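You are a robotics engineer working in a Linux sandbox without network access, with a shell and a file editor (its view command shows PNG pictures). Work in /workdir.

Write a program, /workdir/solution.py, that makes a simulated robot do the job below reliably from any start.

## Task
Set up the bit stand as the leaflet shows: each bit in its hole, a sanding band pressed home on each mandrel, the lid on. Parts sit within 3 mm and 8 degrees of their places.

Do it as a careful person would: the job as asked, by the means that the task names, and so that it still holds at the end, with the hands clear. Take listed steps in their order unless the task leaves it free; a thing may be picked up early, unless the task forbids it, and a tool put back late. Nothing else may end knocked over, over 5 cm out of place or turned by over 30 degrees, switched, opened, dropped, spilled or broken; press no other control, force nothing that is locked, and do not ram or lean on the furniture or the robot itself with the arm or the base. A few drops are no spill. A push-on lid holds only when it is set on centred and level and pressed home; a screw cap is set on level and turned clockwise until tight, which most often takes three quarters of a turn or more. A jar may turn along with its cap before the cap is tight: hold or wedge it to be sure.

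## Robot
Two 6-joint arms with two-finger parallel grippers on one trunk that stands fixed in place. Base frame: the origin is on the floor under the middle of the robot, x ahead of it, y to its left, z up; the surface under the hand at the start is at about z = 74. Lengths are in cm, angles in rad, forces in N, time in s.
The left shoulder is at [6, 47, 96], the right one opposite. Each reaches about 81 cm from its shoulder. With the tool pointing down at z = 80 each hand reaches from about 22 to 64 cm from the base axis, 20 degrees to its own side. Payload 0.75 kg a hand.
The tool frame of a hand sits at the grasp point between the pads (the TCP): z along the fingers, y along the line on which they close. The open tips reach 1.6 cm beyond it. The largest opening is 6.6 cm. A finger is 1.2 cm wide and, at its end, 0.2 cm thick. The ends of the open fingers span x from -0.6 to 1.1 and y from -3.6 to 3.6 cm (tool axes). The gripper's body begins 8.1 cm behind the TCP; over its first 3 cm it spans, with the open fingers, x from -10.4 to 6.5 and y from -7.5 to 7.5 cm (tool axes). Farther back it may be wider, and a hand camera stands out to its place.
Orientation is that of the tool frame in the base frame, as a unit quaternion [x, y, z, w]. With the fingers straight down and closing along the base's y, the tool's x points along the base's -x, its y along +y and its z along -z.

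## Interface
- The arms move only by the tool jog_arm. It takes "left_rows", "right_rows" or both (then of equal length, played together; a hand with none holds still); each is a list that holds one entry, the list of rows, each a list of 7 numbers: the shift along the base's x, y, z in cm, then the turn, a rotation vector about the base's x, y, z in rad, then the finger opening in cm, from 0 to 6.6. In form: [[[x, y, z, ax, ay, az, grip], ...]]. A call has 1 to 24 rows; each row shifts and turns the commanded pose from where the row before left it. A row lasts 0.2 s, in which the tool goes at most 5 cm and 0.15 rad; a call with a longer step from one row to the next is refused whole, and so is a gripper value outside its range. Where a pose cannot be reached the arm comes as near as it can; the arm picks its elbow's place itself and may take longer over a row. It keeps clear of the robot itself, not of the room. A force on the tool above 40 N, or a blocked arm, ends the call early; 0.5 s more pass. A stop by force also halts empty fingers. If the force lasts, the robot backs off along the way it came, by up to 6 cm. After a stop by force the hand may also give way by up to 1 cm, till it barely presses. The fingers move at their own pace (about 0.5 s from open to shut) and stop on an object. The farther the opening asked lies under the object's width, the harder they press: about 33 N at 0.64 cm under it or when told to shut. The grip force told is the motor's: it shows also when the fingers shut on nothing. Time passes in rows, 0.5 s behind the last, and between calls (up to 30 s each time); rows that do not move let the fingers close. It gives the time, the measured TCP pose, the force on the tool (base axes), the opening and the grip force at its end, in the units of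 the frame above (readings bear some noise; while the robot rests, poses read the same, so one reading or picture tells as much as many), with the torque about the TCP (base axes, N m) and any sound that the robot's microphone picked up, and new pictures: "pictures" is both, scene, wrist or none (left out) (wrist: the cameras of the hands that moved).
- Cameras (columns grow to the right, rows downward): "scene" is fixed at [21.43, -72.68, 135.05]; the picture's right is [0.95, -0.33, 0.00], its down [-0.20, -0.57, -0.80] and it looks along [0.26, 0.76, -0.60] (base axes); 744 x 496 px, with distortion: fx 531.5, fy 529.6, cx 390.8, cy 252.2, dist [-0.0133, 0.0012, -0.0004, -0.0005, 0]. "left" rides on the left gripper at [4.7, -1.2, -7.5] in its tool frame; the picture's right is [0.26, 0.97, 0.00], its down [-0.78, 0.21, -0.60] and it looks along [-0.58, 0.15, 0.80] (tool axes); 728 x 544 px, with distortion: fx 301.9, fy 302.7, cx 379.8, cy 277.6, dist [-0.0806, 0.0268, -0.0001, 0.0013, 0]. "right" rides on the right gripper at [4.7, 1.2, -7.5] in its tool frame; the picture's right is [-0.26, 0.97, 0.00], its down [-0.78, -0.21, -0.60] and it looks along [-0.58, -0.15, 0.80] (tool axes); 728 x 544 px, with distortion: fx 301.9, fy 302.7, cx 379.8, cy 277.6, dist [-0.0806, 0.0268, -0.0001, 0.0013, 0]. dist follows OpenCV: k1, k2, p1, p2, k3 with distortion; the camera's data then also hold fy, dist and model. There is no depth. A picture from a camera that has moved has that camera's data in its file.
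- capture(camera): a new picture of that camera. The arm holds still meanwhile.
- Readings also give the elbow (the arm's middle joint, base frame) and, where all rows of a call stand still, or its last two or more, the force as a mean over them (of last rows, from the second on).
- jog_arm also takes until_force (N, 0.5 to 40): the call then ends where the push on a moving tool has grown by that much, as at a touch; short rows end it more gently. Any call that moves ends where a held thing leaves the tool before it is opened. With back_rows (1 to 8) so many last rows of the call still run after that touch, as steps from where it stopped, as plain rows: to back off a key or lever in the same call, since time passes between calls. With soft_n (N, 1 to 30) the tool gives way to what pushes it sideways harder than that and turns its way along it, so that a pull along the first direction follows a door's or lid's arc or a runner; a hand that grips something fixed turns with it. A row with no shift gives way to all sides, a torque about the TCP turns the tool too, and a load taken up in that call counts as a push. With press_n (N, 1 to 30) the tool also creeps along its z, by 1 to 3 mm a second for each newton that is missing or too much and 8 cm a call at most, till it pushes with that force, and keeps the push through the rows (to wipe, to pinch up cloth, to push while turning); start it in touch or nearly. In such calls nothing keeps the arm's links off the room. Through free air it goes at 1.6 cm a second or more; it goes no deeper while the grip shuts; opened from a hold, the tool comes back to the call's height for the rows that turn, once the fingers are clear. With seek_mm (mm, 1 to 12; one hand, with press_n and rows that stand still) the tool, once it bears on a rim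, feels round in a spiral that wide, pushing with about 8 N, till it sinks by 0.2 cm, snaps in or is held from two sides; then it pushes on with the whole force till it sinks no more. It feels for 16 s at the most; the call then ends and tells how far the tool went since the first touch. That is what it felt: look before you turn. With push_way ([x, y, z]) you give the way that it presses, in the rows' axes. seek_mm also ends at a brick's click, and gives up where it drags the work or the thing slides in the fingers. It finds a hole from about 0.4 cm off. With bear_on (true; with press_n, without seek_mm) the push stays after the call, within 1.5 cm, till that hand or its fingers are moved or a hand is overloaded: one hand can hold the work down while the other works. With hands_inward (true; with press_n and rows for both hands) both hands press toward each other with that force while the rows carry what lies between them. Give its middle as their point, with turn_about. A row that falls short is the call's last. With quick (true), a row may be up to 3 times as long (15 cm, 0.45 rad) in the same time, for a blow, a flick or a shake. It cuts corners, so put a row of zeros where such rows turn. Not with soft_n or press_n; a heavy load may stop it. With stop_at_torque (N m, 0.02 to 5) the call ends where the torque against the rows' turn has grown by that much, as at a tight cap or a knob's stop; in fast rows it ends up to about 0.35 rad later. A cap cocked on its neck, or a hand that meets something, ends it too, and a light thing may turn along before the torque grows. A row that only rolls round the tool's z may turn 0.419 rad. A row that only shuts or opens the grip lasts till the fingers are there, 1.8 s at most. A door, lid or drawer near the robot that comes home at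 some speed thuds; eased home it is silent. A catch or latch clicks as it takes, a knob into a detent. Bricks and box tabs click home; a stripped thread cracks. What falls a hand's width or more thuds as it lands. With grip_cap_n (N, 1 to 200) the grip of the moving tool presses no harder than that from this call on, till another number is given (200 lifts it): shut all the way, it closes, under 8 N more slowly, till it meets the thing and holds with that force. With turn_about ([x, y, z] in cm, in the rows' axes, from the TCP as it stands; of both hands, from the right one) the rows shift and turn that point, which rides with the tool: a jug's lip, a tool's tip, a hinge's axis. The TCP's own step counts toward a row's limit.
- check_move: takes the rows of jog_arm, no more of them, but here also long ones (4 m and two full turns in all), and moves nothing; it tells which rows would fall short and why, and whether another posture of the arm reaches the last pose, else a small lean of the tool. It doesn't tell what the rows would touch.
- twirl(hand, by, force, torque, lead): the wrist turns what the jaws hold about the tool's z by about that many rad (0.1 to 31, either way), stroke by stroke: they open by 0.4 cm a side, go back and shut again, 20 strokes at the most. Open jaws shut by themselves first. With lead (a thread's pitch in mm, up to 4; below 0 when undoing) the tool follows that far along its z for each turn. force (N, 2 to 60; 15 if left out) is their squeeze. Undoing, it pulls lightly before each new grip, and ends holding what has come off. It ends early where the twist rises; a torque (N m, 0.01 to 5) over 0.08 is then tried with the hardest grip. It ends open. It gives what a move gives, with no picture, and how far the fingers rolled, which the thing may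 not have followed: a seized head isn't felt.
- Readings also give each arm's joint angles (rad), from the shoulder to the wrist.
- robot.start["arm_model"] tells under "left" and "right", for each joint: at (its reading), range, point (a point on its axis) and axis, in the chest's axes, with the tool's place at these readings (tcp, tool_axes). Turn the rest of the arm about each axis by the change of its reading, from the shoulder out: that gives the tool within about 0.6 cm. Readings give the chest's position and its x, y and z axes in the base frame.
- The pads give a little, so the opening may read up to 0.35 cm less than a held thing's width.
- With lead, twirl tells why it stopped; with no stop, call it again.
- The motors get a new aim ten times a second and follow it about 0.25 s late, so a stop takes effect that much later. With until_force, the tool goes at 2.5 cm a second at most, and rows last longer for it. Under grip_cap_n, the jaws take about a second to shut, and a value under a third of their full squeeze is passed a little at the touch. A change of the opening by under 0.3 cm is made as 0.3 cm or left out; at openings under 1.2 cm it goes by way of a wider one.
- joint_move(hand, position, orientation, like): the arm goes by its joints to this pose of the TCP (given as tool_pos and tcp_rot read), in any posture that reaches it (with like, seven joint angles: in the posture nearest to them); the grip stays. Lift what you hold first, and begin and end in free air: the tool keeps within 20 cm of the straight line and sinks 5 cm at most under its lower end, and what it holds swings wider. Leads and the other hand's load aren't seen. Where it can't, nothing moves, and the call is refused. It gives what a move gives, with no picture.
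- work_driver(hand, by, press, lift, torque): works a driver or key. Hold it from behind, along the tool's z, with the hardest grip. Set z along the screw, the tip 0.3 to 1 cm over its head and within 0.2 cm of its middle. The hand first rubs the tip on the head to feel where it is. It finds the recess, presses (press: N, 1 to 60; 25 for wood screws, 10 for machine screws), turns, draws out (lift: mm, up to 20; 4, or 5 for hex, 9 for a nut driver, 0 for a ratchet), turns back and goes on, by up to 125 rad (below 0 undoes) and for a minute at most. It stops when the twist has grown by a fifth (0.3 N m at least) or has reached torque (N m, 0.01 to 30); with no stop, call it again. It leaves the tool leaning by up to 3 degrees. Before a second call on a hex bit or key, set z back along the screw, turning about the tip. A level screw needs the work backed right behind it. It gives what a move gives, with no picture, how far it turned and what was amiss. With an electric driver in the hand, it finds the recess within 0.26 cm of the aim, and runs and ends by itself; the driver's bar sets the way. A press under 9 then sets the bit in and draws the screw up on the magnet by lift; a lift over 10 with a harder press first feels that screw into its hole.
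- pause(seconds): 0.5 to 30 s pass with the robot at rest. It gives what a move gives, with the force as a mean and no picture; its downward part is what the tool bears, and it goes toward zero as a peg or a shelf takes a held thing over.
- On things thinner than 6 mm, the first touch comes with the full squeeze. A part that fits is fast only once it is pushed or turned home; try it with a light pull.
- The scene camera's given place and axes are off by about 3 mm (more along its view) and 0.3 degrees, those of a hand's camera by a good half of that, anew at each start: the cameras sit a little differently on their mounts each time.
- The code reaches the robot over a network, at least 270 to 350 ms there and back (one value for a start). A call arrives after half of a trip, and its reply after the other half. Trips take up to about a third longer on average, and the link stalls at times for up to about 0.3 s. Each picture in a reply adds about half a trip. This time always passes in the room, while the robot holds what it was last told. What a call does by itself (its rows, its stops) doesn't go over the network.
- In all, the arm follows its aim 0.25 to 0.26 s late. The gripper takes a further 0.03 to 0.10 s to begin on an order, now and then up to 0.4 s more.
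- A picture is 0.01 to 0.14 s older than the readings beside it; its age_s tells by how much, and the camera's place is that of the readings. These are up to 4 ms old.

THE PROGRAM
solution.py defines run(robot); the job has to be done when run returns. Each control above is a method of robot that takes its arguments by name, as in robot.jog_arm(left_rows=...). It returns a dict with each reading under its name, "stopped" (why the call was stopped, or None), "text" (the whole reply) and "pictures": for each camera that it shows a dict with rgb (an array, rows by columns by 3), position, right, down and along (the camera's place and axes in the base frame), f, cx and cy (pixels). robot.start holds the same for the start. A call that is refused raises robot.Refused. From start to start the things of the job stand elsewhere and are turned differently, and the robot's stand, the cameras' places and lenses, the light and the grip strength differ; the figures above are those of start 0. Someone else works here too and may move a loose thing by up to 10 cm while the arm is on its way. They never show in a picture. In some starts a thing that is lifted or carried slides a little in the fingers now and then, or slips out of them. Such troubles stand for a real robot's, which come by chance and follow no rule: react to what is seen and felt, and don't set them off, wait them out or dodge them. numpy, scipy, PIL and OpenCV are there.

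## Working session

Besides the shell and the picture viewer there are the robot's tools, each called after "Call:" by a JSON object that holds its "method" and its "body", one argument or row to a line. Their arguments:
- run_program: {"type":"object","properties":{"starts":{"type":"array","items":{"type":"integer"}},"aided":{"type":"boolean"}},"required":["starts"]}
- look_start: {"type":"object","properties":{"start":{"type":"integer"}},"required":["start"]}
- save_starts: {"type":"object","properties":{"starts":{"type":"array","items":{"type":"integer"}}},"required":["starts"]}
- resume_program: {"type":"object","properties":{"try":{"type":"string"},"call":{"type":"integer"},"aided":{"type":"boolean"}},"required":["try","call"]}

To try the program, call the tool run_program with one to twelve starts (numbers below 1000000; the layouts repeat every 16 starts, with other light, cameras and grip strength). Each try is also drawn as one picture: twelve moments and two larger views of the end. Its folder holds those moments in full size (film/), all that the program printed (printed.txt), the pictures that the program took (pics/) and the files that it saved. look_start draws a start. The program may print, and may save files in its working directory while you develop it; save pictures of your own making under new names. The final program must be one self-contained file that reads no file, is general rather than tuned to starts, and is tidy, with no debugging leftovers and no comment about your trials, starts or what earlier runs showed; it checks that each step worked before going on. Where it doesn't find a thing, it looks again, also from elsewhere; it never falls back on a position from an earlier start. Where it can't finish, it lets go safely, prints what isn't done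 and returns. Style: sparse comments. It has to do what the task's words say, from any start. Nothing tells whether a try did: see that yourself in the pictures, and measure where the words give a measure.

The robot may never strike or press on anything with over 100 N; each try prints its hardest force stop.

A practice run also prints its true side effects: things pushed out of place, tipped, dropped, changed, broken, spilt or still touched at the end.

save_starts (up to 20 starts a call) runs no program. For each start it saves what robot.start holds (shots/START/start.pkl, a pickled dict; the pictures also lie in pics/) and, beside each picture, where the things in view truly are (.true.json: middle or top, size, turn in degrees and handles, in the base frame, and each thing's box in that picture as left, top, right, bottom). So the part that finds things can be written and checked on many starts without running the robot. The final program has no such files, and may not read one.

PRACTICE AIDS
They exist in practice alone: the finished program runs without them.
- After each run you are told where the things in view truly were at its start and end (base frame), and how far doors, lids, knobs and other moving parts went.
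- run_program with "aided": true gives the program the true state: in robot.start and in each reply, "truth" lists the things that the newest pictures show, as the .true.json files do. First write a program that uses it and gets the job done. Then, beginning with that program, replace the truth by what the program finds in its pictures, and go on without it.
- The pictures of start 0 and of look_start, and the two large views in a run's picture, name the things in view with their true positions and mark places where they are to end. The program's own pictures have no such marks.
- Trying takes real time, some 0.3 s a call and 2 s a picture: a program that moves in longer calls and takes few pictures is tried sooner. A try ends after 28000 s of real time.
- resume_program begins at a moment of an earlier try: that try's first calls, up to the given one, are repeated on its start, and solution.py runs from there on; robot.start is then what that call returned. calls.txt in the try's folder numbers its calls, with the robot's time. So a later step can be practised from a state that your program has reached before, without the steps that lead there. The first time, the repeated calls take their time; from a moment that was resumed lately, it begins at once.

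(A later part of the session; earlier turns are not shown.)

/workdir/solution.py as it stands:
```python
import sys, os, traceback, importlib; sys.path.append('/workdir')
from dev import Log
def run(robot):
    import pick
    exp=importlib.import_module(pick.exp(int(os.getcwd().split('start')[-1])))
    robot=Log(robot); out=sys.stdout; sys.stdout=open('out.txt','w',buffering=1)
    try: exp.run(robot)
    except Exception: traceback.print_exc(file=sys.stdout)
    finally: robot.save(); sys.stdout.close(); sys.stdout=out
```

Call:
{"method": "run_program", "body": {
  "starts": [72,73,74,75,76,77,78,79,80,81,82,83],
  "aided": true
}}

```text
start 72: the program ran to its end; ended at 3475 s after 2426 calls; force stops 2, the hardest at 40 N; side effects: none; picture: runs/057_start72/film.png
truly, at the start (base frame, cm): bit stand base middle [51.9, 15.9, 75.3], turned 145.0 degrees; ceramic flame bit middle [55.0, 34.8, 77.1], turned -96.0 degrees; carbide barrel bit middle [51.8, 42.4, 77.0], turned -96.0 degrees; silicone polisher bit middle [50.6, 31.7, 77.2], turned -96.0 degrees; nylon brush bit middle [55.4, 38.4, 77.1], turned -96.0 degrees; band mandrel middle [51.4, 38.8, 77.0], turned -96.0 degrees; band mandrel middle [51.1, 35.2, 77.0], turned -96.0 degrees; band mandrel middle [55.8, 42.0, 77.0], turned -96.0 degrees; band mandrel middle [54.7, 31.2, 77.0], turned -96.0 degrees; bit stand lid middle [54.1, -13.8, 77.7], turned 72.0 degrees; brown sanding band middle [55.3, 4.1, 74.4], turned 74.0 degrees; yellow sanding band middle [43.3, -1.4, 74.4], turned 123.0 degrees; pink sanding band middle [46.0, -19.2, 75.2], turned -109.0 degrees; blue sanding band middle [49.8, 0.1, 74.4], turned -86.0 degrees; band board middle [51.0, -16.8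, 74.6], turned -90.0 degrees; bit board middle [53.2, 36.8, 75.2], turned -96.0 degrees
truly, at the end (base frame, cm): bit stand base middle [51.9, 15.9, 75.3], turned 145.0 degrees; ceramic flame bit middle [57.0, 14.4, 77.1], turned -105.0 degrees; carbide barrel bit middle [54.3, 16.3, 77.0], turned -124.0 degrees; silicone polisher bit middle [51.5, 18.3, 77.1], turned -103.0 degrees; nylon brush bit middle [48.7, 20.2, 77.1], turned -111.0 degrees; band mandrel middle [52.3, 13.6, 77.0], turned -121.0 degrees; band mandrel middle [55.1, 11.7, 77.0], turned -86.0 degrees; band mandrel middle [49.5, 15.6, 77.0], turned -107.0 degrees; bit stand lid middle [51.8, 16.0, 78.8], turned 145.0 degrees; brown sanding band middle [55.1, 11.7, 78.3], turned 113.0 degrees; yellow sanding band middle [52.2, 13.6, 78.3], turned -6.0 degrees; pink sanding band middle [49.5, 15.6, 78.3], turned 20.0 degrees; blue sanding band middle [46.7, 17.5, 78.3], turned 41.0 degrees; bit board middle [53.4, 36.8, 75.2], turned -97.0 degrees; band board middle [51.0, -16.8, 74.6], turned -90.0 degrees

start 73: the program ran to its end; ended at 4143 s after 2841 calls; force stops 0; side effects: none; picture: runs/057_start73/film.png
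truly, at the start (base frame, cm): bit stand base middle [51.7, 1.0, 75.3], turned -164.0 degrees; ceramic flame bit middle [52.8, 24.9, 77.1], turned -92.0 degrees; carbide barrel bit middle [49.0, 32.2, 77.0], turned -92.0 degrees; silicone polisher bit middle [48.6, 21.4, 77.2], turned -92.0 degrees; nylon brush bit middle [52.9, 28.5, 77.1], turned -92.0 degrees; band mandrel middle [48.9, 28.6, 77.0], turned -92.0 degrees; band mandrel middle [48.8, 25.0, 77.0], turned -92.0 degrees; band mandrel middle [53.0, 32.1, 77.0], turned -92.0 degrees; band mandrel middle [52.7, 21.3, 77.0], turned -92.0 degrees; bit stand lid middle [53.6, -27.5, 77.7], turned -89.0 degrees; brown sanding band middle [60.0, -14.3, 74.4], turned 28.0 degrees; yellow sanding band middle [40.6, 16.8, 74.4], turned 99.0 degrees; pink sanding band middle [63.3, -33.2, 74.4], turned 139.0 degrees; blue sanding band middle [55.2, -8.6, 74.4], turned 145.0 degrees; bit board middle [50.8, 26.7, 75.2], turned -92.0 degrees; band board middle [50.6, -27.5, 74.6], turned -89.0 degrees
truly, at the end (base frame, cm): bit stand base middle [51.6, 1.0, 75.3], turned -164.0 degrees; ceramic flame bit middle [56.1, 4.0, 77.1], turned -86.0 degrees; carbide barrel bit middle [52.8, 3.1, 77.0], turned -84.0 degrees; silicone polisher bit middle [49.5, 2.2, 77.2], turned -108.0 degrees; nylon brush bit middle [46.2, 1.3, 77.1], turned -119.0 degrees; band mandrel middle [57.0, 0.8, 77.0], turned -82.0 degrees; band mandrel middle [47.1, -2.0, 77.0], turned -112.0 degrees; band mandrel middle [50.4, -1.1, 77.0], turned -86.0 degrees; bit stand lid middle [51.6, 0.9, 78.8], turned 16.0 degrees; brown sanding band middle [57.0, 0.9, 78.3], turned 53.0 degrees; yellow sanding band middle [53.6, -0.1, 78.3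], turned 40.0 degrees; pink sanding band middle [50.4, -1.2, 78.3], turned 101.0 degrees; blue sanding band middle [47.1, -2.1, 78.3], turned 61.0 degrees; bit board middle [51.0, 26.6, 75.2], turned -91.0 degrees; band board middle [50.6, -27.5, 74.6], turned -89.0 degrees

start 74: the program ran to its end; ended at 2626 s after 1748 calls; force stops 0; side effects: none; picture: runs/057_start74/film.png
truly, at the start (base frame, cm): bit stand base middle [51.6, 4.3, 75.3], turned 58.0 degrees; ceramic flame bit middle [52.3, 25.6, 77.1], turned -89.0 degrees; carbide barrel bit middle [48.1, 32.7, 77.0], turned -89.0 degrees; silicone polisher bit middle [48.3, 22.0, 77.2], turned -89.0 degrees; nylon brush bit middle [52.2, 29.3, 77.1], turned -89.0 degrees; band mandrel middle [48.2, 29.1, 77.0], turned -89.0 degrees; band mandrel middle [48.3, 25.5, 77.0], turned -89.0 degrees; band mandrel middle [52.1, 32.8, 77.0], turned -89.0 degrees; band mandrel middle [52.4, 22.0, 77.0], turned -89.0 degrees; bit stand lid middle [47.1, -33.0, 77.6], turned 179.0 degrees; brown sanding band middle [42.1, -11.3, 74.4], turned 123.0 degrees; yellow sanding band middle [37.8, -18.7, 74.4], turned -124.0 degrees; pink sanding band middle [57.2, -7.3, 74.4], turned -80.0 degrees; blue sanding band middle [41.0, -2.6, 74.4], turned -77.0 degrees; bit board middle [50.3, 27.4, 75.2], turned -89.0 degrees; band board middle [52.2, -26.8, 74.6], turned -94.0 degrees
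truly, at the end (base frame, cm): bit stand base middle [51.6, 4.3, 75.3], turned 58.0 degrees; ceramic flame bit middle [50.3, -0.9, 77.1], turned -82.0 degrees; carbide barrel bit middle [52.2, 1.9, 77.0], turned -150.0 degrees; silicone polisher bit middle [53.9, 4.8, 77.2], turned -81.0 degrees; nylon brush bit middle [55.8, 7.7, 77.1], turned -81.0 degrees; band mandrel middle [49.2, 3.8, 77.0], turned -78.0 degrees; band mandrel middle [47.4, 0.8, 77.0], turned -55.0 degrees; band mandrel middle [52.9, 9.5, 77.0], turned -109.0 degrees; band mandrel middle [51.0, 6.7, 77.0], turned -103.0 degrees; bit stand lid middle [51.6, 4.4, 78.8], turned -122.0 degrees; brown sanding band middle [47.4, 0.8, 78.3], turned 3.0 degrees; yellow sanding band middle [49.2, 3.8, 78.3], turned 141.0 degrees; pink sanding band middle [51.0, 6.7, 78.3], turned 137.0 degrees; blue sanding band middle [52.8, 9.6, 78.3], turned 133.0 degrees; bit board middle [50.4, 27.4, 75.2], turned -89.0 degrees; band board middle [52.2, -26.8, 74.6], turned -94.0 degrees

start 75: the program ran to its end; ended at 3827 s after 2518 calls; force stops 0; side effects: none; picture: runs/057_start75/film.png
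truly, at the start (base frame, cm): bit stand base middle [46.8, 11.3, 75.3], turned -92.0 degrees; ceramic flame bit middle [53.0, 29.8, 77.1], turned -81.0 degrees; carbide barrel bit middle [47.9, 36.3, 77.0], turned -81.0 degrees; silicone polisher bit middle [49.6, 25.6, 77.2], turned -81.0 degrees; nylon brush bit middle [52.4, 33.4, 77.1], turned -81.0 degrees; band mandrel middle [48.5, 32.7, 77.0], turned -81.0 degrees; band mandrel middle [49.1, 29.2, 77.0], turned -81.0 degrees; band mandrel middle [51.9, 36.9, 77.0], turned -81.0 degrees; band mandrel middle [53.6, 26.2, 77.0], turned -81.0 degrees; bit stand lid middle [53.2, -27.9, 77.7], turned 77.0 degrees; brown sanding band middle [50.3, -6.4, 74.4], turned -155.0 degrees; yellow sanding band middle [55.5, 13.3, 74.4], turned 96.0 degrees; pink sanding band middle [46.9, -6.3, 74.4], turned -55.0 degrees; blue sanding band middle [45.5, -12.9, 74.4], turned -23.0 degrees; bit board middle [50.8, 31.2, 75.2], turned -81.0 degrees; band board middle [48.7, -26.3, 74.6], turned -89.0 degrees
truly, at the end (base frame, cm): bit stand base middle [46.8, 11.3, 75.3], turned -92.0 degrees; ceramic flame bit middle [45.2, 16.5, 77.1], turned -165.0 degrees; carbide barrel bit middle [45.2, 13.0, 77.0], turned -177.0 degrees; silicone polisher bit middle [45.1, 9.6, 77.2], turned -116.0 degrees; nylon brush bit middle [44.9, 6.2, 77.1], turned -147.0 degrees; band mandrel middle [48.6, 13.0, 77.0], turned -93.0 degrees; band mandrel middle [48.6, 16.4, 77.0], turned -94.0 degrees; band mandrel middle [48.3, 6.1, 77.0], turned -111.0 degrees; band mandrel middle [48.5, 9.6, 77.0], turned -96.0 degrees; bit stand lid middle [46.8, 11.3, 78.8], turned 87.0 degrees; brown sanding band middle [48.6, 16.4, 78.3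], turned 30.0 degrees; yellow sanding band middle [48.6, 13.1, 78.3], turned 77.0 degrees; pink sanding band middle [48.5, 9.7, 78.3], turned 139.0 degrees; blue sanding band middle [48.3, 6.0, 78.3], turned 107.0 degrees; band board middle [48.7, -26.3, 74.6], turned -89.0 degrees; bit board middle [52.5, 31.6, 75.2], turned -101.0 degrees

start 76: the program ran to its end; ended at 4159 s after 3038 calls; force stops 5, the hardest at 40 N; side effects: none; picture: runs/057_start76/film.png
truly, at the start (base frame, cm): bit stand base middle [51.1, 0.0, 75.3], turned -96.0 degrees; ceramic flame bit middle [51.6, 30.1, 77.1], turned -87.0 degrees; carbide barrel bit middle [47.3, 37.1, 77.0], turned -87.0 degrees; silicone polisher bit middle [47.8, 26.3, 77.2], turned -87.0 degrees; nylon brush bit middle [51.4, 33.7, 77.1], turned -87.0 degrees; band mandrel middle [47.5, 33.5, 77.0], turned -87.0 degrees; band mandrel middle [47.6, 29.9, 77.0], turned -87.0 degrees; band mandrel middle [51.3, 37.3, 77.0], turned -87.0 degrees; band mandrel middle [51.8, 26.5, 77.0], turned -87.0 degrees; bit stand lid middle [55.5, -25.7, 77.7], turned 165.0 degrees; brown sanding band middle [59.7, -4.6, 74.4], turned -137.0 degrees; yellow sanding band middle [54.1, 14.9, 74.4], turned -15.0 degrees; pink sanding band middle [34.8, -31.0, 74.4], turned 125.0 degrees; blue sanding band middle [30.9, -37.9, 74.4], turned -155.0 degrees; band board middle [51.0, -21.8, 74.6], turned -90.0 degrees; bit board middle [49.6, 31.8, 75.2], turned -87.0 degrees
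truly, at the end (base frame, cm): bit stand base middle [51.1, 0.0, 75.3], turned -95.0 degrees; ceramic flame bit middle [49.9, 5.2, 77.1], turned -119.0 degrees; carbide barrel bit middle [49.6, 1.8, 77.0], turned -79.0 degrees; silicone polisher bit middle [49.2, -1.5, 77.1], turned -68.0 degrees; nylon brush bit middle [48.9, -5.0, 77.1], turned -72.0 degrees; band mandrel middle [52.9, 1.5, 77.0], turned -67.0 degrees; band mandrel middle [53.2, 4.9, 77.0], turned -62.0 degrees; band mandrel middle [52.3, -5.3, 77.0], turned -89.0 degrees; band mandrel middle [52.6, -1.9, 77.0], turned -53.0 degrees; bit stand lid middle [51.0, -0.1, 78.8], turned -95.0 degrees; brown sanding band middle [53.1, 4.9, 78.3], turned -128.0 degrees; yellow sanding band middle [52.8, 1.5, 78.3], turned -130.0 degrees; pink sanding band middle [52.5, -2.0, 78.3], turned 122.0 degrees; blue sanding band middle [52.2, -5.4, 78.3], turned 136.0 degrees; bit board middle [49.2, 31.7, 75.2], turned -86.0 degrees; band board middle [51.0, -21.8, 74.6], turned -90.0 degrees

start 77: the program ran to its end; ended at 2714 s after 1953 calls; force stops 0; side effects: none; picture: runs/057_start77/film.png
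truly, at the start (base frame, cm): bit stand base middle [48.9, 5.2, 75.3], turned 37.0 degrees; ceramic flame bit middle [54.2, 25.0, 77.1], turned -86.0 degrees; carbide barrel bit middle [49.6, 31.8, 77.0], turned -86.0 degrees; silicone polisher bit middle [50.4, 21.1, 77.2], turned -86.0 degrees; nylon brush bit middle [53.8, 28.6, 77.1], turned -86.0 degrees; band mandrel middle [49.9, 28.2, 77.0], turned -86.0 degrees; band mandrel middle [50.2, 24.7, 77.0], turned -86.0 degrees; band mandrel middle [53.6, 32.1, 77.0], turned -86.0 degrees; band mandrel middle [54.5, 21.4, 77.0], turned -86.0 degrees; bit stand lid middle [55.2, -33.1, 77.7], turned 103.0 degrees; brown sanding band middle [50.2, -7.3, 74.4], turned 3.0 degrees; yellow sanding band middle [33.1, -17.7, 74.4], turned 8.0 degrees; pink sanding band middle [60.4, -8.6, 74.4], turned 17.0 degrees; blue sanding band middle [36.5, -36.0, 74.4], turned -180.0 degrees; band board middle [52.6, -27.9, 74.6], turned -94.0 degrees; bit board middle [52.0, 26.6, 75.2], turned -86.0 degrees
truly, at the end (base frame, cm): bit stand base middle [48.9, 5.2, 75.3], turned 37.0 degrees; ceramic flame bit middle [45.8, 0.8, 77.1], turned -108.0 degrees; carbide barrel bit middle [48.5, 2.9, 77.0], turned -78.0 degrees; silicone polisher bit middle [51.2, 4.9, 77.2], turned -94.0 degrees; nylon brush bit middle [54.0, 6.9, 77.1], turned -107.0 degrees; band mandrel middle [46.5, 5.6, 77.0], turned -105.0 degrees; band mandrel middle [43.8, 3.5, 77.0], turned -106.0 degrees; band mandrel middle [51.9, 9.7, 77.0], turned -143.0 degrees; band mandrel middle [49.2, 7.6, 77.0], turned -100.0 degrees; bit stand lid middle [48.9, 5.3, 78.8], turned -143.0 degrees; brown sanding band middle [43.7, 3.4, 78.3], turned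 119.0 degrees; yellow sanding band middle [46.4, 5.6, 78.3], turned 140.0 degrees; pink sanding band middle [49.2, 7.6, 78.3], turned 143.0 degrees; blue sanding band middle [51.8, 9.7, 78.3], turned -57.0 degrees; bit board middle [52.2, 26.5, 75.2], turned -84.0 degrees; band board middle [52.6, -27.9, 74.6], turned -94.0 degrees

start 78: the program ran to its end; ended at 3343 s after 2168 calls; force stops 0; side effects: none; picture: runs/057_start78/film.png
truly, at the start (base frame, cm): bit stand base middle [48.9, 0.5, 75.3], turned 7.0 degrees; ceramic flame bit middle [51.1, 24.6, 77.1], turned -90.0 degrees; silicone polisher bit middle [47.0, 21.1, 77.2], turned -90.0 degrees; nylon brush bit middle [51.0, 28.3, 77.1], turned -90.0 degrees; band mandrel middle [47.1, 24.7, 77.0], turned -90.0 degrees; band mandrel middle [51.1, 21.0, 77.0], turned -90.0 degrees; bit stand lid middle [53.7, -26.8, 77.7], turned -89.0 degrees; brown sanding band middle [48.0, -10.4, 74.4], turned -33.0 degrees; pink sanding band middle [39.7, -14.9, 74.4], turned 84.0 degrees; blue sanding band middle [42.1, -11.9, 74.4], turned -117.0 degrees; bit board middle [49.1, 26.4, 75.2], turned -90.0 degrees; band board middle [50.7, -26.9, 74.6], turned -89.0 degrees
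truly, at the end (base frame, cm): bit stand base middle [48.8, 0.3, 75.3], turned 7.0 degrees; ceramic flame bit middle [44.0, -2.0, 77.1], turned -123.0 degrees; carbide barrel bit middle [47.3, -1.6, 77.0], turned -91.0 degrees; silicone polisher bit middle [50.6, -1.2, 77.2], turned -76.0 degrees; nylon brush bit middle [54.1, -0.7, 77.1], turned -83.0 degrees; band mandrel middle [46.8, 1.8, 77.0], turned -86.0 degrees; band mandrel middle [43.5, 1.3, 77.0], turned -109.0 degrees; band mandrel middle [53.6, 2.6, 77.0], turned -103.0 degrees; band mandrel middle [50.2, 2.3, 77.0], turned -108.0 degrees; bit stand lid middle [48.8, 0.2, 78.8], turned 7.0 degrees; brown sanding band middle [43.5, 1.3, 78.3], turned -171.0 degrees; yellow sanding band middle [46.8, 1.8, 78.3], turned -6.0 degrees; pink sanding band middle [50.2, 2.3, 78.3], turned 49.0 degrees; blue sanding band middle [53.5, 2.6, 78.3], turned 155.0 degrees; bit board middle [49.6, 26.3, 75.2], turned -91.0 degrees; band board middle [50.7, -26.9, 74.6], turned -89.0 degrees

start 79: the program ran to its end; ended at 3022 s after 2019 calls; force stops 0; side effects: none; picture: runs/057_start79/film.png
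truly, at the start (base frame, cm): bit stand base middle [51.1, 8.8, 75.3], turned -124.0 degrees; ceramic flame bit middle [53.0, 29.9, 77.1], turned -92.0 degrees; carbide barrel bit middle [49.3, 37.3, 77.0], turned -92.0 degrees; silicone polisher bit middle [48.8, 26.5, 77.2], turned -92.0 degrees; nylon brush bit middle [53.1, 33.6, 77.1], turned -92.0 degrees; band mandrel middle [49.1, 33.7, 77.0], turned -92.0 degrees; band mandrel middle [49.0, 30.1, 77.0], turned -92.0 degrees; band mandrel middle [53.3, 37.1, 77.0], turned -92.0 degrees; band mandrel middle [52.9, 26.3, 77.0], turned -92.0 degrees; bit stand lid middle [48.0, -20.4, 77.7], turned 15.0 degrees; brown sanding band middle [47.9, -3.3, 74.4], turned -78.0 degrees; yellow sanding band middle [32.5, -31.6, 74.4], turned -58.0 degrees; pink sanding band middle [46.0, -7.0, 74.4], turned 72.0 degrees; blue sanding band middle [51.7, -40.1, 74.4], turned -135.0 degrees; bit board middle [51.1, 31.8, 75.2], turned -92.0 degrees; band board middle [49.1, -22.3, 74.6], turned -90.0 degrees
truly, at the end (base frame, cm): bit stand base middle [51.0, 8.8, 75.3], turned -125.0 degrees; ceramic flame bit middle [52.5, 14.0, 77.1], turned -109.0 degrees; carbide barrel bit middle [50.5, 11.2, 77.0], turned -117.0 degrees; silicone polisher bit middle [48.6, 8.4, 77.1], turned -103.0 degrees; nylon brush bit middle [46.6, 5.6, 77.1], turned -122.0 degrees; band mandrel middle [53.3, 9.3, 77.0], turned -112.0 degrees; band mandrel middle [55.2, 12.1, 77.0], turned -106.0 degrees; band mandrel middle [49.5, 3.6, 77.0], turned -125.0 degrees; band mandrel middle [51.4, 6.5, 77.0], turned -109.0 degrees; bit stand lid middle [51.0, 8.9, 78.8], turned 55.0 degrees; brown sanding band middle [55.2, 12.2, 78.3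], turned 94.0 degrees; yellow sanding band middle [53.2, 9.3, 78.3], turned 31.0 degrees; pink sanding band middle [51.3, 6.6, 78.3], turned 90.0 degrees; blue sanding band middle [49.5, 3.5, 78.3], turned 114.0 degrees; bit board middle [51.7, 31.6, 75.2], turned -92.0 degrees; band board middle [49.1, -22.3, 74.6], turned -90.0 degrees

start 80: the program ran to its end; ended at 2762 s after 1917 calls; force stops 0; side effects: none; picture: runs/057_start80/film.png
truly, at the start (base frame, cm): bit stand base middle [51.6, 4.8, 75.3], turned 120.0 degrees; ceramic flame bit middle [51.1, 24.9, 77.1], turned -92.0 degrees; carbide barrel bit middle [47.3, 32.2, 77.0], turned -92.0 degrees; silicone polisher bit middle [46.9, 21.5, 77.2], turned -92.0 degrees; nylon brush bit middle [51.1, 28.5, 77.1], turned -92.0 degrees; band mandrel middle [47.2, 28.6, 77.0], turned -92.0 degrees; band mandrel middle [47.1, 25.0, 77.0], turned -92.0 degrees; band mandrel middle [51.3, 32.1, 77.0], turned -92.0 degrees; band mandrel middle [50.9, 21.3, 77.0], turned -92.0 degrees; bit stand lid middle [49.9, -31.1, 77.7], turned -84.0 degrees; brown sanding band middle [47.4, -9.2, 74.4], turned -19.0 degrees; yellow sanding band middle [56.0, -18.5, 74.4], turned 22.0 degrees; pink sanding band middle [39.5, -38.1, 75.2], turned 148.0 degrees; blue sanding band middle [63.1, -10.9, 74.4], turned -5.0 degrees; bit board middle [49.1, 26.8, 75.2], turned -92.0 degrees; band board middle [46.9, -31.4, 74.6], turned -84.0 degrees
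truly, at the end (base frame, cm): bit stand base middle [51.6, 4.8, 75.3], turned 120.0 degrees; ceramic flame bit middle [55.6, 1.3, 77.1], turned -80.0 degrees; carbide barrel bit middle [53.9, 4.2, 77.0], turned -52.0 degrees; silicone polisher bit middle [52.2, 7.1, 77.1], turned -62.0 degrees; nylon brush bit middle [50.4, 10.0, 77.1], turned -114.0 degrees; band mandrel middle [51.0, 2.4, 77.0], turned -81.0 degrees; band mandrel middle [52.6, -0.5, 77.0], turned -141.0 degrees; band mandrel middle [47.5, 8.2, 77.0], turned -121.0 degrees; band mandrel middle [49.2, 5.4, 77.0], turned -100.0 degrees; bit stand lid middle [51.7, 4.7, 78.8], turned -60.0 degrees; brown sanding band middle [52.6, -0.6, 78.3], turned 110.0 degrees; yellow sanding band middle [51.0, 2.4, 78.3], turned 139.0 degrees; pink sanding band middle [49.2, 5.5, 78.3], turned 34.0 degrees; blue sanding band middle [47.5, 8.2, 78.3], turned 133.0 degrees; band board middle [46.9, -31.4, 74.6], turned -84.0 degrees; bit board middle [49.6, 26.6, 75.2], turned -93.0 degrees

start 81: the program ran to its end; ended at 4243 s after 3198 calls; force stops 0; side effects: none; picture: runs/057_start81/film.png
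truly, at the start (base frame, cm): bit stand base middle [45.7, 3.4, 75.3], turned 119.0 degrees; ceramic flame bit middle [52.6, 30.5, 77.1], turned -84.0 degrees; carbide barrel bit middle [47.8, 37.2, 77.0], turned -84.0 degrees; silicone polisher bit middle [49.0, 26.5, 77.2], turned -84.0 degrees; nylon brush bit middle [52.2, 34.1, 77.1], turned -84.0 degrees; band mandrel middle [48.2, 33.6, 77.0], turned -84.0 degrees; band mandrel middle [48.6, 30.0, 77.0], turned -84.0 degrees; band mandrel middle [51.8, 37.6, 77.0], turned -84.0 degrees; band mandrel middle [53.0, 26.9, 77.0], turned -84.0 degrees; bit stand lid middle [53.6, -24.8, 77.7], turned 74.0 degrees; brown sanding band middle [57.4, -7.4, 74.4], turned 48.0 degrees; yellow sanding band middle [45.9, -9.4, 74.4], turned 26.0 degrees; pink sanding band middle [33.9, -7.6, 74.4], turned -2.0 degrees; blue sanding band middle [30.9, -34.3, 74.4], turned -70.0 degrees; band board middle [51.0, -21.8, 74.6], turned -90.0 degrees; bit board middle [50.4, 32.0, 75.2], turned -84.0 degrees
truly, at the end (base frame, cm): bit stand base middle [45.6, 3.5, 75.3], turned 119.0 degrees; ceramic flame bit middle [49.6, -0.2, 77.1], turned -55.0 degrees; carbide barrel bit middle [48.0, 2.8, 77.0], turned -54.0 degrees; silicone polisher bit middle [46.3, 5.8, 77.2], turned 111.0 degrees; nylon brush bit middle [44.7, 8.8, 77.1], turned -14.0 degrees; band mandrel middle [44.9, 1.2, 77.0], turned -131.0 degrees; band mandrel middle [46.6, -1.8, 77.0], turned 119.0 degrees; band mandrel middle [41.7, 7.2, 77.0], turned -52.0 degrees; band mandrel middle [43.3, 4.2, 77.0], turned -161.0 degrees; bit stand lid middle [45.6, 3.4, 78.8], turned 119.0 degrees; brown sanding band middle [46.6, -1.8, 78.3], turned 18.0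 degrees; yellow sanding band middle [44.9, 1.1, 78.3], turned 119.0 degrees; pink sanding band middle [43.3, 4.2, 78.3], turned 118.0 degrees; blue sanding band middle [41.7, 7.2, 78.3], turned 18.0 degrees; bit board middle [51.0, 31.4, 75.2], turned -83.0 degrees; band board middle [51.0, -21.8, 74.6], turned -90.0 degrees

start 82: the program ran to its end; ended at 4171 s after 2839 calls; force stops 0; side effects: none; picture: runs/057_start82/film.png
truly, at the start (base frame, cm): bit stand base middle [53.4, 8.6, 75.3], turned -123.0 degrees; ceramic flame bit middle [56.7, 31.0, 77.1], turned -91.0 degrees; carbide barrel bit middle [52.8, 38.2, 77.0], turned -91.0 degrees; silicone polisher bit middle [52.6, 27.5, 77.2], turned -91.0 degrees; nylon brush bit middle [56.7, 34.6, 77.1], turned -91.0 degrees; band mandrel middle [52.8, 34.6, 77.0], turned -91.0 degrees; band mandrel middle [52.7, 31.0, 77.0], turned -91.0 degrees; band mandrel middle [56.8, 38.2, 77.0], turned -91.0 degrees; band mandrel middle [56.6, 27.4, 77.0], turned -91.0 degrees; bit stand lid middle [60.1, -15.4, 77.7], turned 64.0 degrees; brown sanding band middle [39.1, -13.8, 74.4], turned -52.0 degrees; pink sanding band middle [48.7, -18.6, 75.2], turned 170.0 degrees; blue sanding band middle [36.2, -7.1, 74.4], turned 115.0 degrees; band board middle [56.0, -21.8, 74.6], turned -90.0 degrees; bit board middle [54.7, 32.8, 75.2], turned -91.0 degrees
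truly, at the end (base frame, cm): bit stand base middle [53.4, 8.7, 75.3], turned -123.0 degrees; ceramic flame bit middle [54.8, 13.9, 77.1], turned -109.0 degrees; carbide barrel bit middle [52.9, 11.0, 77.0], turned -118.0 degrees; silicone polisher bit middle [51.1, 8.1, 77.1], turned -111.0 degrees; nylon brush bit middle [49.2, 5.2, 77.1], turned -125.0 degrees; band mandrel middle [55.7, 9.2, 77.0], turned -114.0 degrees; band mandrel middle [57.6, 12.0, 77.0], turned -99.0 degrees; band mandrel middle [52.0, 3.5, 77.0], turned -95.0 degrees; band mandrel middle [53.9, 6.3, 77.0], turned -114.0 degrees; bit stand lid middle [53.5, 8.7, 78.8], turned 57.0 degrees; brown sanding band middle [57.5, 12.1, 78.3], turned 100.0 degrees; yellow sanding band middle [55.7, 9.2, 78.3], turned 52.0 degrees; pink sanding band middle [53.8, 6.3, 78.3], turned 127.0 degrees; blue sanding band middle [52.0, 3.5, 78.3], turned 111.0 degrees; bit board middle [55.1, 32.8, 75.2], turned -92.0 degrees; band board middle [56.0, -21.8, 74.6], turned -90.0 degrees

start 83: the program ran to its end; ended at 2561 s after 1639 calls; force stops 0; side effects: none; picture: runs/057_start83/film.png
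truly, at the start (base frame, cm): bit stand base middle [50.9, 5.3, 75.3], turned -91.0 degrees; ceramic flame bit middle [52.2, 24.4, 77.1], turned -106.0 degrees; carbide barrel bit middle [50.3, 32.4, 77.0], turned -106.0 degrees; silicone polisher bit middle [47.4, 22.0, 77.2], turned -106.0 degrees; nylon brush bit middle [53.2, 27.9, 77.1], turned -106.0 degrees; band mandrel middle [49.4, 28.9, 77.0], turned -106.0 degrees; band mandrel middle [48.4, 25.5, 77.0], turned -106.0 degrees; band mandrel middle [54.2, 31.3, 77.0], turned -106.0 degrees; band mandrel middle [51.3, 20.9, 77.0], turned -106.0 degrees; bit stand lid middle [53.9, -20.9, 77.7], turned 61.0 degrees; brown sanding band middle [55.2, -40.5, 74.4], turned 71.0 degrees; yellow sanding band middle [41.3, 0.2, 74.4], turned -133.0 degrees; pink sanding band middle [44.5, -7.6, 74.4], turned -68.0 degrees; blue sanding band middle [50.3, -36.0, 74.4], turned 80.0 degrees; bit board middle [50.8, 26.7, 75.2], turned -106.0 degrees; band board middle [50.1, -25.2, 74.6], turned -95.0 degrees
truly, at the end (base frame, cm): bit stand base middle [50.8, 5.3, 75.3], turned -91.0 degrees; ceramic flame bit middle [49.3, 10.4, 77.1], turned -119.0 degrees; carbide barrel bit middle [49.1, 7.1, 77.0], turned -112.0 degrees; silicone polisher bit middle [49.1, 3.6, 77.2], turned -113.0 degrees; nylon brush bit middle [49.0, 0.3, 77.1], turned -118.0 degrees; band mandrel middle [52.5, 7.0, 77.0], turned -122.0 degrees; band mandrel middle [52.6, 10.4, 77.0], turned -113.0 degrees; band mandrel middle [52.5, 3.5, 77.0], turned -92.0 degrees; bit stand lid middle [50.8, 5.3, 78.8], turned 89.0 degrees; brown sanding band middle [52.6, 10.5, 78.3], turned 96.0 degrees; yellow sanding band middle [52.5,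 7.0, 78.3], turned 73.0 degrees; pink sanding band middle [52.5, 3.4, 78.3], turned 137.0 degrees; bit board middle [50.9, 26.7, 75.2], turned -104.0 degrees; band board middle [50.1, -25.2, 74.6], turned -95.0 degrees
```

```bash
cd /workdir && cp cores/sol056.py solution.py; for s in runs/057_start*; do echo "== $s $(grep -c ROCK $s/out.txt) rocks"; grep -n "Trying\|Stopping\|Not done\|set up\|Traceback\|STOP" $s/out.txt | cut -c1-130; grep -A2 LIDPRESS $s/out.txt | grep "pressed\|SOUND" | cut -c1-170; done
```

```text
== runs/057_start72 0 rocks
121:Trying again: the brown band is not where it was.
223:   STOP stopped in row 1 (right hand): the force on the tool passed its limit at 40 N (the readings are from after the stop); 
227:Trying again: the fingers got no good hold of the yellow band.
623:   STOP stopped in row 2 (left hand): the force on the tool passed its limit at 40 N (the readings are from after the stop); t
628:The bit stand is set up.
   pressed False left tilt 0.51 under free 0.8 [6, 9, 11, 13, 15, 16, 17, 17, 21, 25, 25, 26, 25, 28, 27, 28, 28, 29, 0] lat [5.5, -2.3]
== runs/057_start73 0 rocks
223:Trying again: the yellow band is not where it was.
279:Trying again: the mandrel came up with the yellow band.
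527:Trying again: the mandrel came up with the blue band.
739:The bit stand is set up.
== runs/057_start74 0 rocks
281:Trying again: the blue band is not where it was.
465:The bit stand is set up.
   pressed False right tilt 0.63 under free -1.2 [5, 7, 11, 11, 13, 14, 15, 17, 19, 21, 19, 22, 22, 26, 29, 31, 34, 35, 31, 22, 15, 9, 5, 2] lat [-7.6, -10.0]
== runs/057_start75 3 rocks
194:Trying again: the yellow band is not where it was.
249:Trying again: the mandrel came up with the yellow band.
422:Trying again: the board came up with the flame.
461:Trying again: the fingers got no good hold of the flame.
512:Trying again: the fingers got no good hold of the flame.
717:The bit stand is set up.
== runs/057_start76 0 rocks
153:Trying again: the brown band is not where it was.
171:   STOP stopped in row 1 (right hand): the force on the tool passed its limit at 40 N (the readings are from after the stop); 
175:Trying again: the fingers got no good hold of the brown band.
193:   STOP stopped in row 1 (right hand): the force on the tool passed its limit at 40 N (the readings are from after the stop); 
197:Trying again: the fingers got no good hold of the brown band.
316:   STOP stopped in row 1 (left hand): the force on the tool passed its limit at 40 N (the readings are from after the stop); t
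320:Trying again: the fingers got no good hold of the yellow band.
338:   STOP stopped in row 1 (left hand): the force on the tool passed its limit at 40 N (the readings are from after the stop); t
342:Trying again: the fingers got no good hold of the yellow band.
451:Trying again: the mandrel came up with the pink band.
500:Trying again: the pink band is not where it was.
530:   STOP stopped in row 1 (right hand): the force on the tool passed its limit at 40 N (the readings are from after the stop); 
534:Trying again: the fingers got no good hold of the blue band.
743:The bit stand is set up.
   pressed False right tilt 0.61 under free -0.8 [7, 9, 8, 12, 14, 15, 16, 20, 18, 21, 25, 21, 24, 27, 28, 30, 35, 35, 27, 22, 14, 6, 2] lat [4.6, 4.0]
== runs/057_start77 0 rocks
496:The bit stand is set up.
== runs/057_start78 0 rocks
226:   STOP stopped in row 3 (left hand): the held thing left the tool; the commanded pose is now the measured one
230:Trying again: the fingers got no good hold of the yellow band.
544:   STOP stopped in row 5 (right hand): the held thing left the tool; the commanded pose is now the measured one
545:Trying again: the right arm was stopped on its way: stopped in row 5 (right hand): the held thing left the tool; the commanded
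569:The bit stand is set up.
   pressed False right tilt 0.54 under free -0.2 [3, 7, 7, 9, 10, 12, 13, 13, 14, 15, 18, 19, 22, 23, 24, 24, 26, 28, 31, 32, 36, 35, 29, 28, 22, 14, 8, 4, 0] lat [2.9, 3
== runs/057_start79 0 rocks
535:The bit stand is set up.
== runs/057_start80 0 rocks
509:The bit stand is set up.
   pressed False right tilt 0.79 under free -1.9 [8, 10, 12, 14, 14, 14, 16, 18, 20, 21, 24, 26, 25, 27, 29, 31, 31, 33, 34, 28, 22, 17, 12, 10, 4, 4] lat [-6.1, -5.0]
== runs/057_start81 0 rocks
21:   STOP stopped in row 1 (left hand): the held thing left the tool; the commanded pose is now the measured one
22:Trying again: the mandrel has slipped out of the fingers.
441:Trying again: the mandrel came up with the blue band.
739:The bit stand is set up.
== runs/057_start82 0 rocks
336:Trying again: the mandrel came up with the yellow band.
706:The bit stand is set up.
   pressed False right tilt 0.86 under free -1.6 [10, 10, 12, 16, 18, 21, 22, 25, 25, 27, 29, 30, 33, 34, 34, 28, 22, 19, 11, 6] lat [-0.6, -2.0]
== runs/057_start83 0 rocks
456:The bit stand is set up.
```

```bash
cd /workdir && for x in 72:121 73:223 74:281 75:194 76:153 76:500; do s=${x%:*}; n=${x#*:}; echo "== $s"; sed -n "$((n-4)),$((n-1))p" runs/057_start$s/out.txt | cut -c1-190; done; echo; sed -n 398,545p runs/057_start75/out.txt | cut -c1-170
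```

```text
== 72
   chose brown band left direct tilt 0.78 open 1.9 at [56.21  4.03 74.41] call 450
   trace brown band 0.00 -0.01 axis [-0.96  0.27  0.  ] mid [56.07  4.74 74.41] None [] #42
   align brown band 0.00 [-0.28  0.66 -0.37] #43
   trace brown band 0.00 -0.01 axis [-0.96  0.27  0.  ] mid [55.97  4.8  74.41] None [] #44
== 73
   trace yellow band 0.98 0.08 axis [0.12 0.99 0.  ] mid [39.32 25.83 74.41] None [([39.1, 26.0, 74.4], 90, 173.0)] #91
   trace yellow band 0.00 -0.00 axis [0.99 0.17 0.  ] mid [41.02 17.92 74.41] None [] #92
   align yellow band 0.00 [-0.09  0.49  0.1 ] #93
   trace yellow band 0.00 0.00 axis [0.99 0.17 0.  ] mid [41.4  17.84 74.41] None [] #94
== 74
   align blue band 1.00 [-0.59 -0.07  0.55] #119
   trace blue band 1.00 -0.00 axis [0.97 0.23 0.  ] mid [41.15 -2.35 74.41] None [([41.0, -2.6, 74.4], 90, -77.0)] #120
   sink True [ 0.18 -0.02 -1.05] push 1.5 calls 11
   trace blue band 0.00 0.00 axis [0.97 0.23 0.  ] mid [41.19 -2.14 74.41] None [] #121
== 75
   chose yellow band left direct tilt 0.72 open 1.9 at [45.34 -0.33 74.41] call 689
   trace yellow band 0.00 0.00 axis [-0.95  0.3   0.  ] mid [44.68  0.73 74.41] None [] #79
   align yellow band 0.00 [0. 0. 0.] #80
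   trace yellow band 0.00 0.00 axis [-0.95  0.3   0.  ] mid [44.65  1.07 74.41] None [] #81
== 76
   trace brown band 0.96 0.03 axis [-0.01  1.    0.  ] mid [58.69 -8.91 74.41] None [([58.2, -10.0, 74.4], 90, -1.0)] #50
   trace brown band 0.00 0.00 axis [-0.69  0.72 -0.  ] mid [59.67 -3.21 74.41] None [] #51
   align brown band 0.00 [0.01 0.   0.03] #52
   trace brown band 0.00 0.00 axis [-0.69  0.72 -0.  ] mid [59.61 -3.25 74.41] None [] #53
== 76
   shown pink band True right #210
   align pink band 0.89 [-0.34 -0.05 -1.03] #211
   sink True [-0.04 -0.18 -0.87] push 0.5 calls 8
   align pink band 0.18 [-0.48  1.31  0.59] #212

   shown blue band True right #175
===== flame call 1389 t 2216 real 1202 cpu 56 rss 201
   chose flame left direct tilt 0.36 open 2.0 at [54.1  30.39 75.  ] call 1389
   offset flame [-0.1  -0.01  0.2 ] 0.83 #176
   sink True [ 0.07 -0.58 -0.29] push -0.1 calls 11
   offset flame [-0.29  0.15  0.27] 0.82 #177
   sink True [-1.5   0.36 -0.03] push 0.3 calls 6
   offset flame [-0.12  0.09  0.12] 0.89 #178
   centre [ 1.38 -0.13 -0.6 ] [ 1.38 -0.13 -0.6 ] 0
   grip 0 {'grip_cap_n': 12} 0.59 13.5
   grip 0 {'grip_cap_n': 12} 0.61 13.7
   grip 0 {'grip_cap_n': 200} 0.46 33.0
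   lift 0.8 [ 3.69  0.24 10.68]
 NOT registered left board #179
 NOT registered left board #180
  ROCK 0.46
 NOT registered left board #181
  ROCK 0.46
 NOT registered left board #182
  ROCK 0.46
 NOT registered left board #183
   sink False [ 1.78 -1.32 11.72] push 5.6 calls 9
   grip 1.6 {} 1.56 0.1
   lift 3.0 [-0.08  1.04 28.43]
Trying again: the board came up with the flame.
   lift 4.0 [ 2.78 -0.32 39.47]
   refine flame 0.25 axis [-0.   -0.01  1.  ] t [-1.79 -1.99  1.01]  #184
   shown flame False left #184
   refine flame 0.19 axis [0.   0.03 1.  ] t [-1.81 -1.99  1.01]  #185
   shown flame False left #185
   refine flame 0.14 axis [-0.02 -0.02  1.  ] t [-1.78 -2.    1.01]  #186
   shown flame False left #186
   refine flame 0.20 axis [-0.01 -0.01  1.  ] t [-1.78 -1.99  1.01]  #187
   shown flame False left #187
   refine flame 0.17 axis [-0.01 -0.    1.  ] t [-1.8 -2.   1. ]  #188
   shown flame False left #188
   refine flame 0.17 axis [-0.   -0.01  1.  ] t [-1.8 -2.   1. ]  #189
   shown flame False left #189
   refine flame 0.13 axis [0. 0. 1.] t [-1.8 -2.   1. ]  #190
   shown flame False left #190
   refine flame 0.10 axis [-0.01 -0.01  1.  ] t [-1.8 -2.   1. ]  #191
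   shown flame False left #191
===== flame call 1471 t 2374 real 1283 cpu 62 rss 201
   spot flame None #192
   spot flame None #192
   spot flame ('0.59', array([57.14, 30.26, 75.04]), '38', [('ceramic flame bit', [57.6, 29.4, 74.9], 115, -87.0)]) #192
   spot flame ('1.15', array([57.33, 30.05, 75.04]), '14', [('ceramic flame bit', [57.6, 29.4, 74.9], 115, -87.0)]) #193
   chose flame left staged tilt 0.12 open 1.9 at [55.31 29.53 74.91] call 1480
   trace flame 0.68 0.93 axis [0.98 0.2  0.06] mid [57.4  30.04 75.04] board [([57.6, 29.4, 74.9], 115, -87.0)] #194
   align flame 0.66 [-1.63 -1.14  7.15] #195
   trace flame 0.74 0.68 axis [0.98 0.2  0.06] mid [57.45 30.05 75.04] board [([57.6, 29.4, 74.9], 115, -87.0)] #196
   sink True [-1.94  0.46 -2.5 ] push -0.1 calls 15
   trace flame 0.50 0.03 axis [0.98 0.19 0.06] mid [57.42 30.05 75.04] board [([57.6, 29.4, 74.9], 115, -87.0)] #197
   sink False [-1.02  0.12 15.29] push 4.7 calls 2
   trace flame 0.59 0.61 axis [0.98 0.19 0.06] mid [57.3  29.98 75.04] board [([57.6, 29.4, 74.9], 115, -87.0)] #198
   lift 1.9 [ 0.85  0.14 18.52]
   sink False [-0.19 -0.06 13.06] push 4.1 calls 8
   trace flame 0.56 0.89 axis [0.98 0.2  0.06] mid [57.21 29.91 75.04] board [([57.6, 29.4, 74.9], 115, -87.0)] #199
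   grip 0 {'grip_cap_n': 12} 0.0 11.2
   grip 0 {'grip_cap_n': 12} 0.0 11.5
   grip 0 {'grip_cap_n': 200} 0.0 11.4
   grip 1.9 {} 1.88 0.0
   lift 3.0 [ 1.38 -0.04 30.54]
Trying again: the fingers got no good hold of the flame.
   lift 4.0 [ 2.28 -0.25 39.6 ]
   refine flame 0.24 axis [0.01 0.   1.  ] t [-1.8  -1.99  1.  ]  #200
   shown flame False left #200
   refine flame 0.12 axis [0.   0.01 1.  ] t [-1.8 -2.   1. ]  #201
   shown flame False left #201
   refine flame 0.16 axis [-0.02  0.01  1.  ] t [-1.8  -2.01  1.  ]  #202
   shown flame False left #202
   refine flame 0.18 axis [-0.02 -0.01  1.  ] t [-1.79 -2.01  1.  ]  #203
   shown flame False left #203
===== flame call 1548 t 2519 real 1367 cpu 81 rss 316
   spot flame ('1.25', array([58.29, 28.57, 74.25]), '51', [('ceramic flame bit', [58.1, 27.8, 74.5], 101, 140.0)]) #204
   chose flame left staged tilt 0.06 open 1.9 at [56.97 26.94 74.12] call 1551
   trace flame 0.70 0.80 axis [0.65 0.76 0.06] mid [58.19 28.38 74.25] None [([58.1, 27.8, 74.5], 101, 140.0)] #205
   align flame 0.70 [-0.57 -1.53  6.46] #206
   trace flame 0.74 0.50 axis [0.65 0.76 0.06] mid [58.23 28.43 74.25] None [([58.1, 27.8, 74.5], 101, 140.0)] #207
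   sink True [ 1.45 -0.98  0.35] push 0.0 calls 13
   trace flame 0.53 0.37 axis [0.66 0.75 0.06] mid [58.17 28.33 74.25] None [([58.1, 27.8, 74.5], 101, 140.0)] #208
   sink False [ 1.26 -1.19 14.42] push 5.4 calls 4
   trace flame 0.50 0.60 axis [0.63 0.78 0.06] mid [58.22 28.41 74.25] None [([58.1, 27.8, 74.5], 101, 140.0)] #209
   lift 1.9 [-1.12  1.17 16.82]
   sink False [ 1.86 -0.43 12.07] push 5.1 calls 10
   trace flame 0.58 0.88 axis [0.64 0.77 0.06] mid [58.18 28.35 74.25] None [([58.1, 27.8, 74.5], 100, 140.0)] #210
   grip 0 {'grip_cap_n': 12} 0.49 14.6
   grip 0 {'grip_cap_n': 12} 0.49 14.0
   grip 0 {'grip_cap_n': 200} 0.44 33.0
   lift 2.2 [ 1.45 -0.65 21.93]
   sink False [ 1.28 -1.04  8.84] push 5.6 calls 8
   grip 1.6 {} 1.6 0.6
   lift 3.0 [ 0.81  1.   30.  ]
   spot flame ('1.38', array([41.69, 29.76, 74.25]), '66', [('ceramic flame bit', [41.7, 29.1, 74.2], 87, 160.0)]) #211
   chose flame left direct tilt 0.78 open 1.9 at [40.84 27.84 74.12] call 1623
   trace flame 0.79 0.58 axis [0.31 0.95 0.06] mid [41.9  29.99 74.25] None [([41.7, 29.1, 74.2], 87, 160.0)] #212
   align flame 0.76 [1.03 4.17 3.17] #213
   trace flame 0.83 0.13 axis [0.31 0.95 0.06] mid [41.91 30.   74.25] None [([41.7, 29.1, 74.2], 87, 160.0)] #214
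   lift 0.7 [ 2.01 -0.21  6.78]
   sink True [-0.63  0.17 -0.22] push 1.8 calls 9
   trace flame 0.55 0.36 axis [0.29 0.95 0.06] mid [41.85 29.83 74.25] None [([41.7, 29.1, 74.2], 87, 160.0)] #215
   sink False [ 0.33 -0.5  11.99] push 7.6 calls 5
   trace flame 0.84 0.24 axis [0.32 0.95 0.06] mid [42.01 30.44 74.25] None [([41.7, 29.1, 74.2], 87, 160.0)] #216
   lift 1.9 [ 0.87  0.67 18.55]
   sink False [ 0.6   0.28 10.09] push 5.7 calls 6
   trace flame 0.62 0.28 axis [0.28 0.96 0.06] mid [41.9  30.4  74.25] None [([41.7, 29.1, 74.2], 87, 160.0)] #217
   lift 1.9 [ 0.55 -0.2  19.2 ]
   sink False [-0.69 -0.75 10.31] push 5.7 calls 6
   trace flame 0.58 0.46 axis [0.29 0.95 0.06] mid [41.92 30.43 74.25] None [([41.7, 29.1, 74.2], 87, 160.0)] #218
   grip 0 {'grip_cap_n': 12} 0.0 5.9
   grip 0 {'grip_cap_n': 12} 0.0 5.8
   grip 0 {'grip_cap_n': 200} 0.0 5.6
   grip 1.9 {} 1.88 0.0
   lift 3.0 [ 1.88  0.24 28.41]
Trying again: the fingers got no good hold of the flame.
   lift 4.0 [ 0.85  0.55 39.06]
===== flame call 1696 t 2740 real 1468 cpu 93 rss 319
   spot flame ('1.36', array([37.58, 16.36, 74.25]), '-28', [('ceramic flame bit', [37.3, 15.3, 74.2], 87, -111.0)]) #219
   spot flame ('1.38', array([37.41, 15.99, 74.25]), '-23', [('ceramic flame bit', [37.3, 15.3, 74.2], 87, -111.0)]) #220
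   chose flame left staged tilt 0.12 open 1.9 at [35.49 16.82 74.12] call 1700
   trace flame 0.74 -0.00 axis [ 0.9  -0.43  0.06] mid [37.54 16.   74.25] None [([37.3, 15.3, 74.2], 87, -111.0)] #221
   align flame 0.75 [ 0.    0.   -0.06] #222
   trace flame 0.74 0.00 axis [ 0.9  -0.43  0.06] mid [37.54 16.   74.25] None [([37.3, 15.3, 74.2], 87, -111.0)] #223
   sink True [ 0.39 -0.57  0.17] push -1.6 calls 12
   trace flame 0.65 -0.08 axis [ 0.9  -0.43  0.06] mid [37.53 15.99 74.25] None [([37.3, 15.3, 74.2], 87, -111.0)] #224
   sink False [ 0.45  0.6  10.11] push 6.5 calls 5
   trace flame 0.68 -0.10 axis [ 0.9  -0.44  0.06] mid [37.54 15.95 74.25] None [([37.3, 15.3, 74.2], 87, -111.0)] #225
   grip 0 {'grip_cap_n': 12} 0.49 14.7
   grip 0 {'grip_cap_n': 12} 0.49 14.3
   grip 0 {'grip_cap_n': 200} 0.46 32.5
   lift 2.2 [-0.76  0.66 22.31]
   sink False [ 0.23 -1.1   9.6 ] push 7.1 calls 8
   grip 1.6 {} 1.48 0.0
   lift 3.0 [ 1.48 -0.03 31.06]
   spot flame ('1.32', array([33.58, 18.05, 74.25]), '-72', [('ceramic flame bit', [33.3, 17.4, 74.2], 87, -164.0)]) #226
   chose flame left direct tilt 0.66 open 1.9 at [32.93 20.05 74.12] call 1751
   trace flame 0.75 -0.14 axis [ 0.3  -0.95  0.06] mid [33.5  18.08 74.25] None [([33.3, 17.4, 74.2], 87, -164.0)] #227
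   align flame 0.75 [-0.45  0.92 -0.94] #228
   trace flame 0.74 -0.04 axis [ 0.3  -0.95  0.06] mid [33.49 18.08 74.25] None [([33.3, 17.4, 74.2], 87, -164.0)] #229
   sink True [-0.15  0.99 -0.49] push -0.7 calls 12
   trace flame 0.82 -0.02 axis [ 0.29 -0.96  0.06] mid [33.52 18.05 74.25] None [([33.3, 17.4, 74.2], 87, -164.0)] #230
   sink False [-0.42  0.47  9.48] push 6.1 calls 6
   trace flame 0.84 0.15 axis [ 0.3  -0.95  0.06] mid [33.49 18.01 74.25] None [([33.3, 17.4, 74.2], 87, -164.0)] #231
   grip 0 {'grip_cap_n': 12} 0.49 14.3
   grip 0 {'grip_cap_n': 12} 0.49 14.0
   grip 0 {'grip_cap_n': 200} 0.46 33.8
   lift 2.2 [-0.28  0.   21.31]
   refine flame 0.76 axis [ 0.   -0.08  1.  ] t [-2.1  -0.09  3.72] ('R', array([ 0.77,  0.02, -0.64]), 'w', 0.46, 'true', []) #232
```

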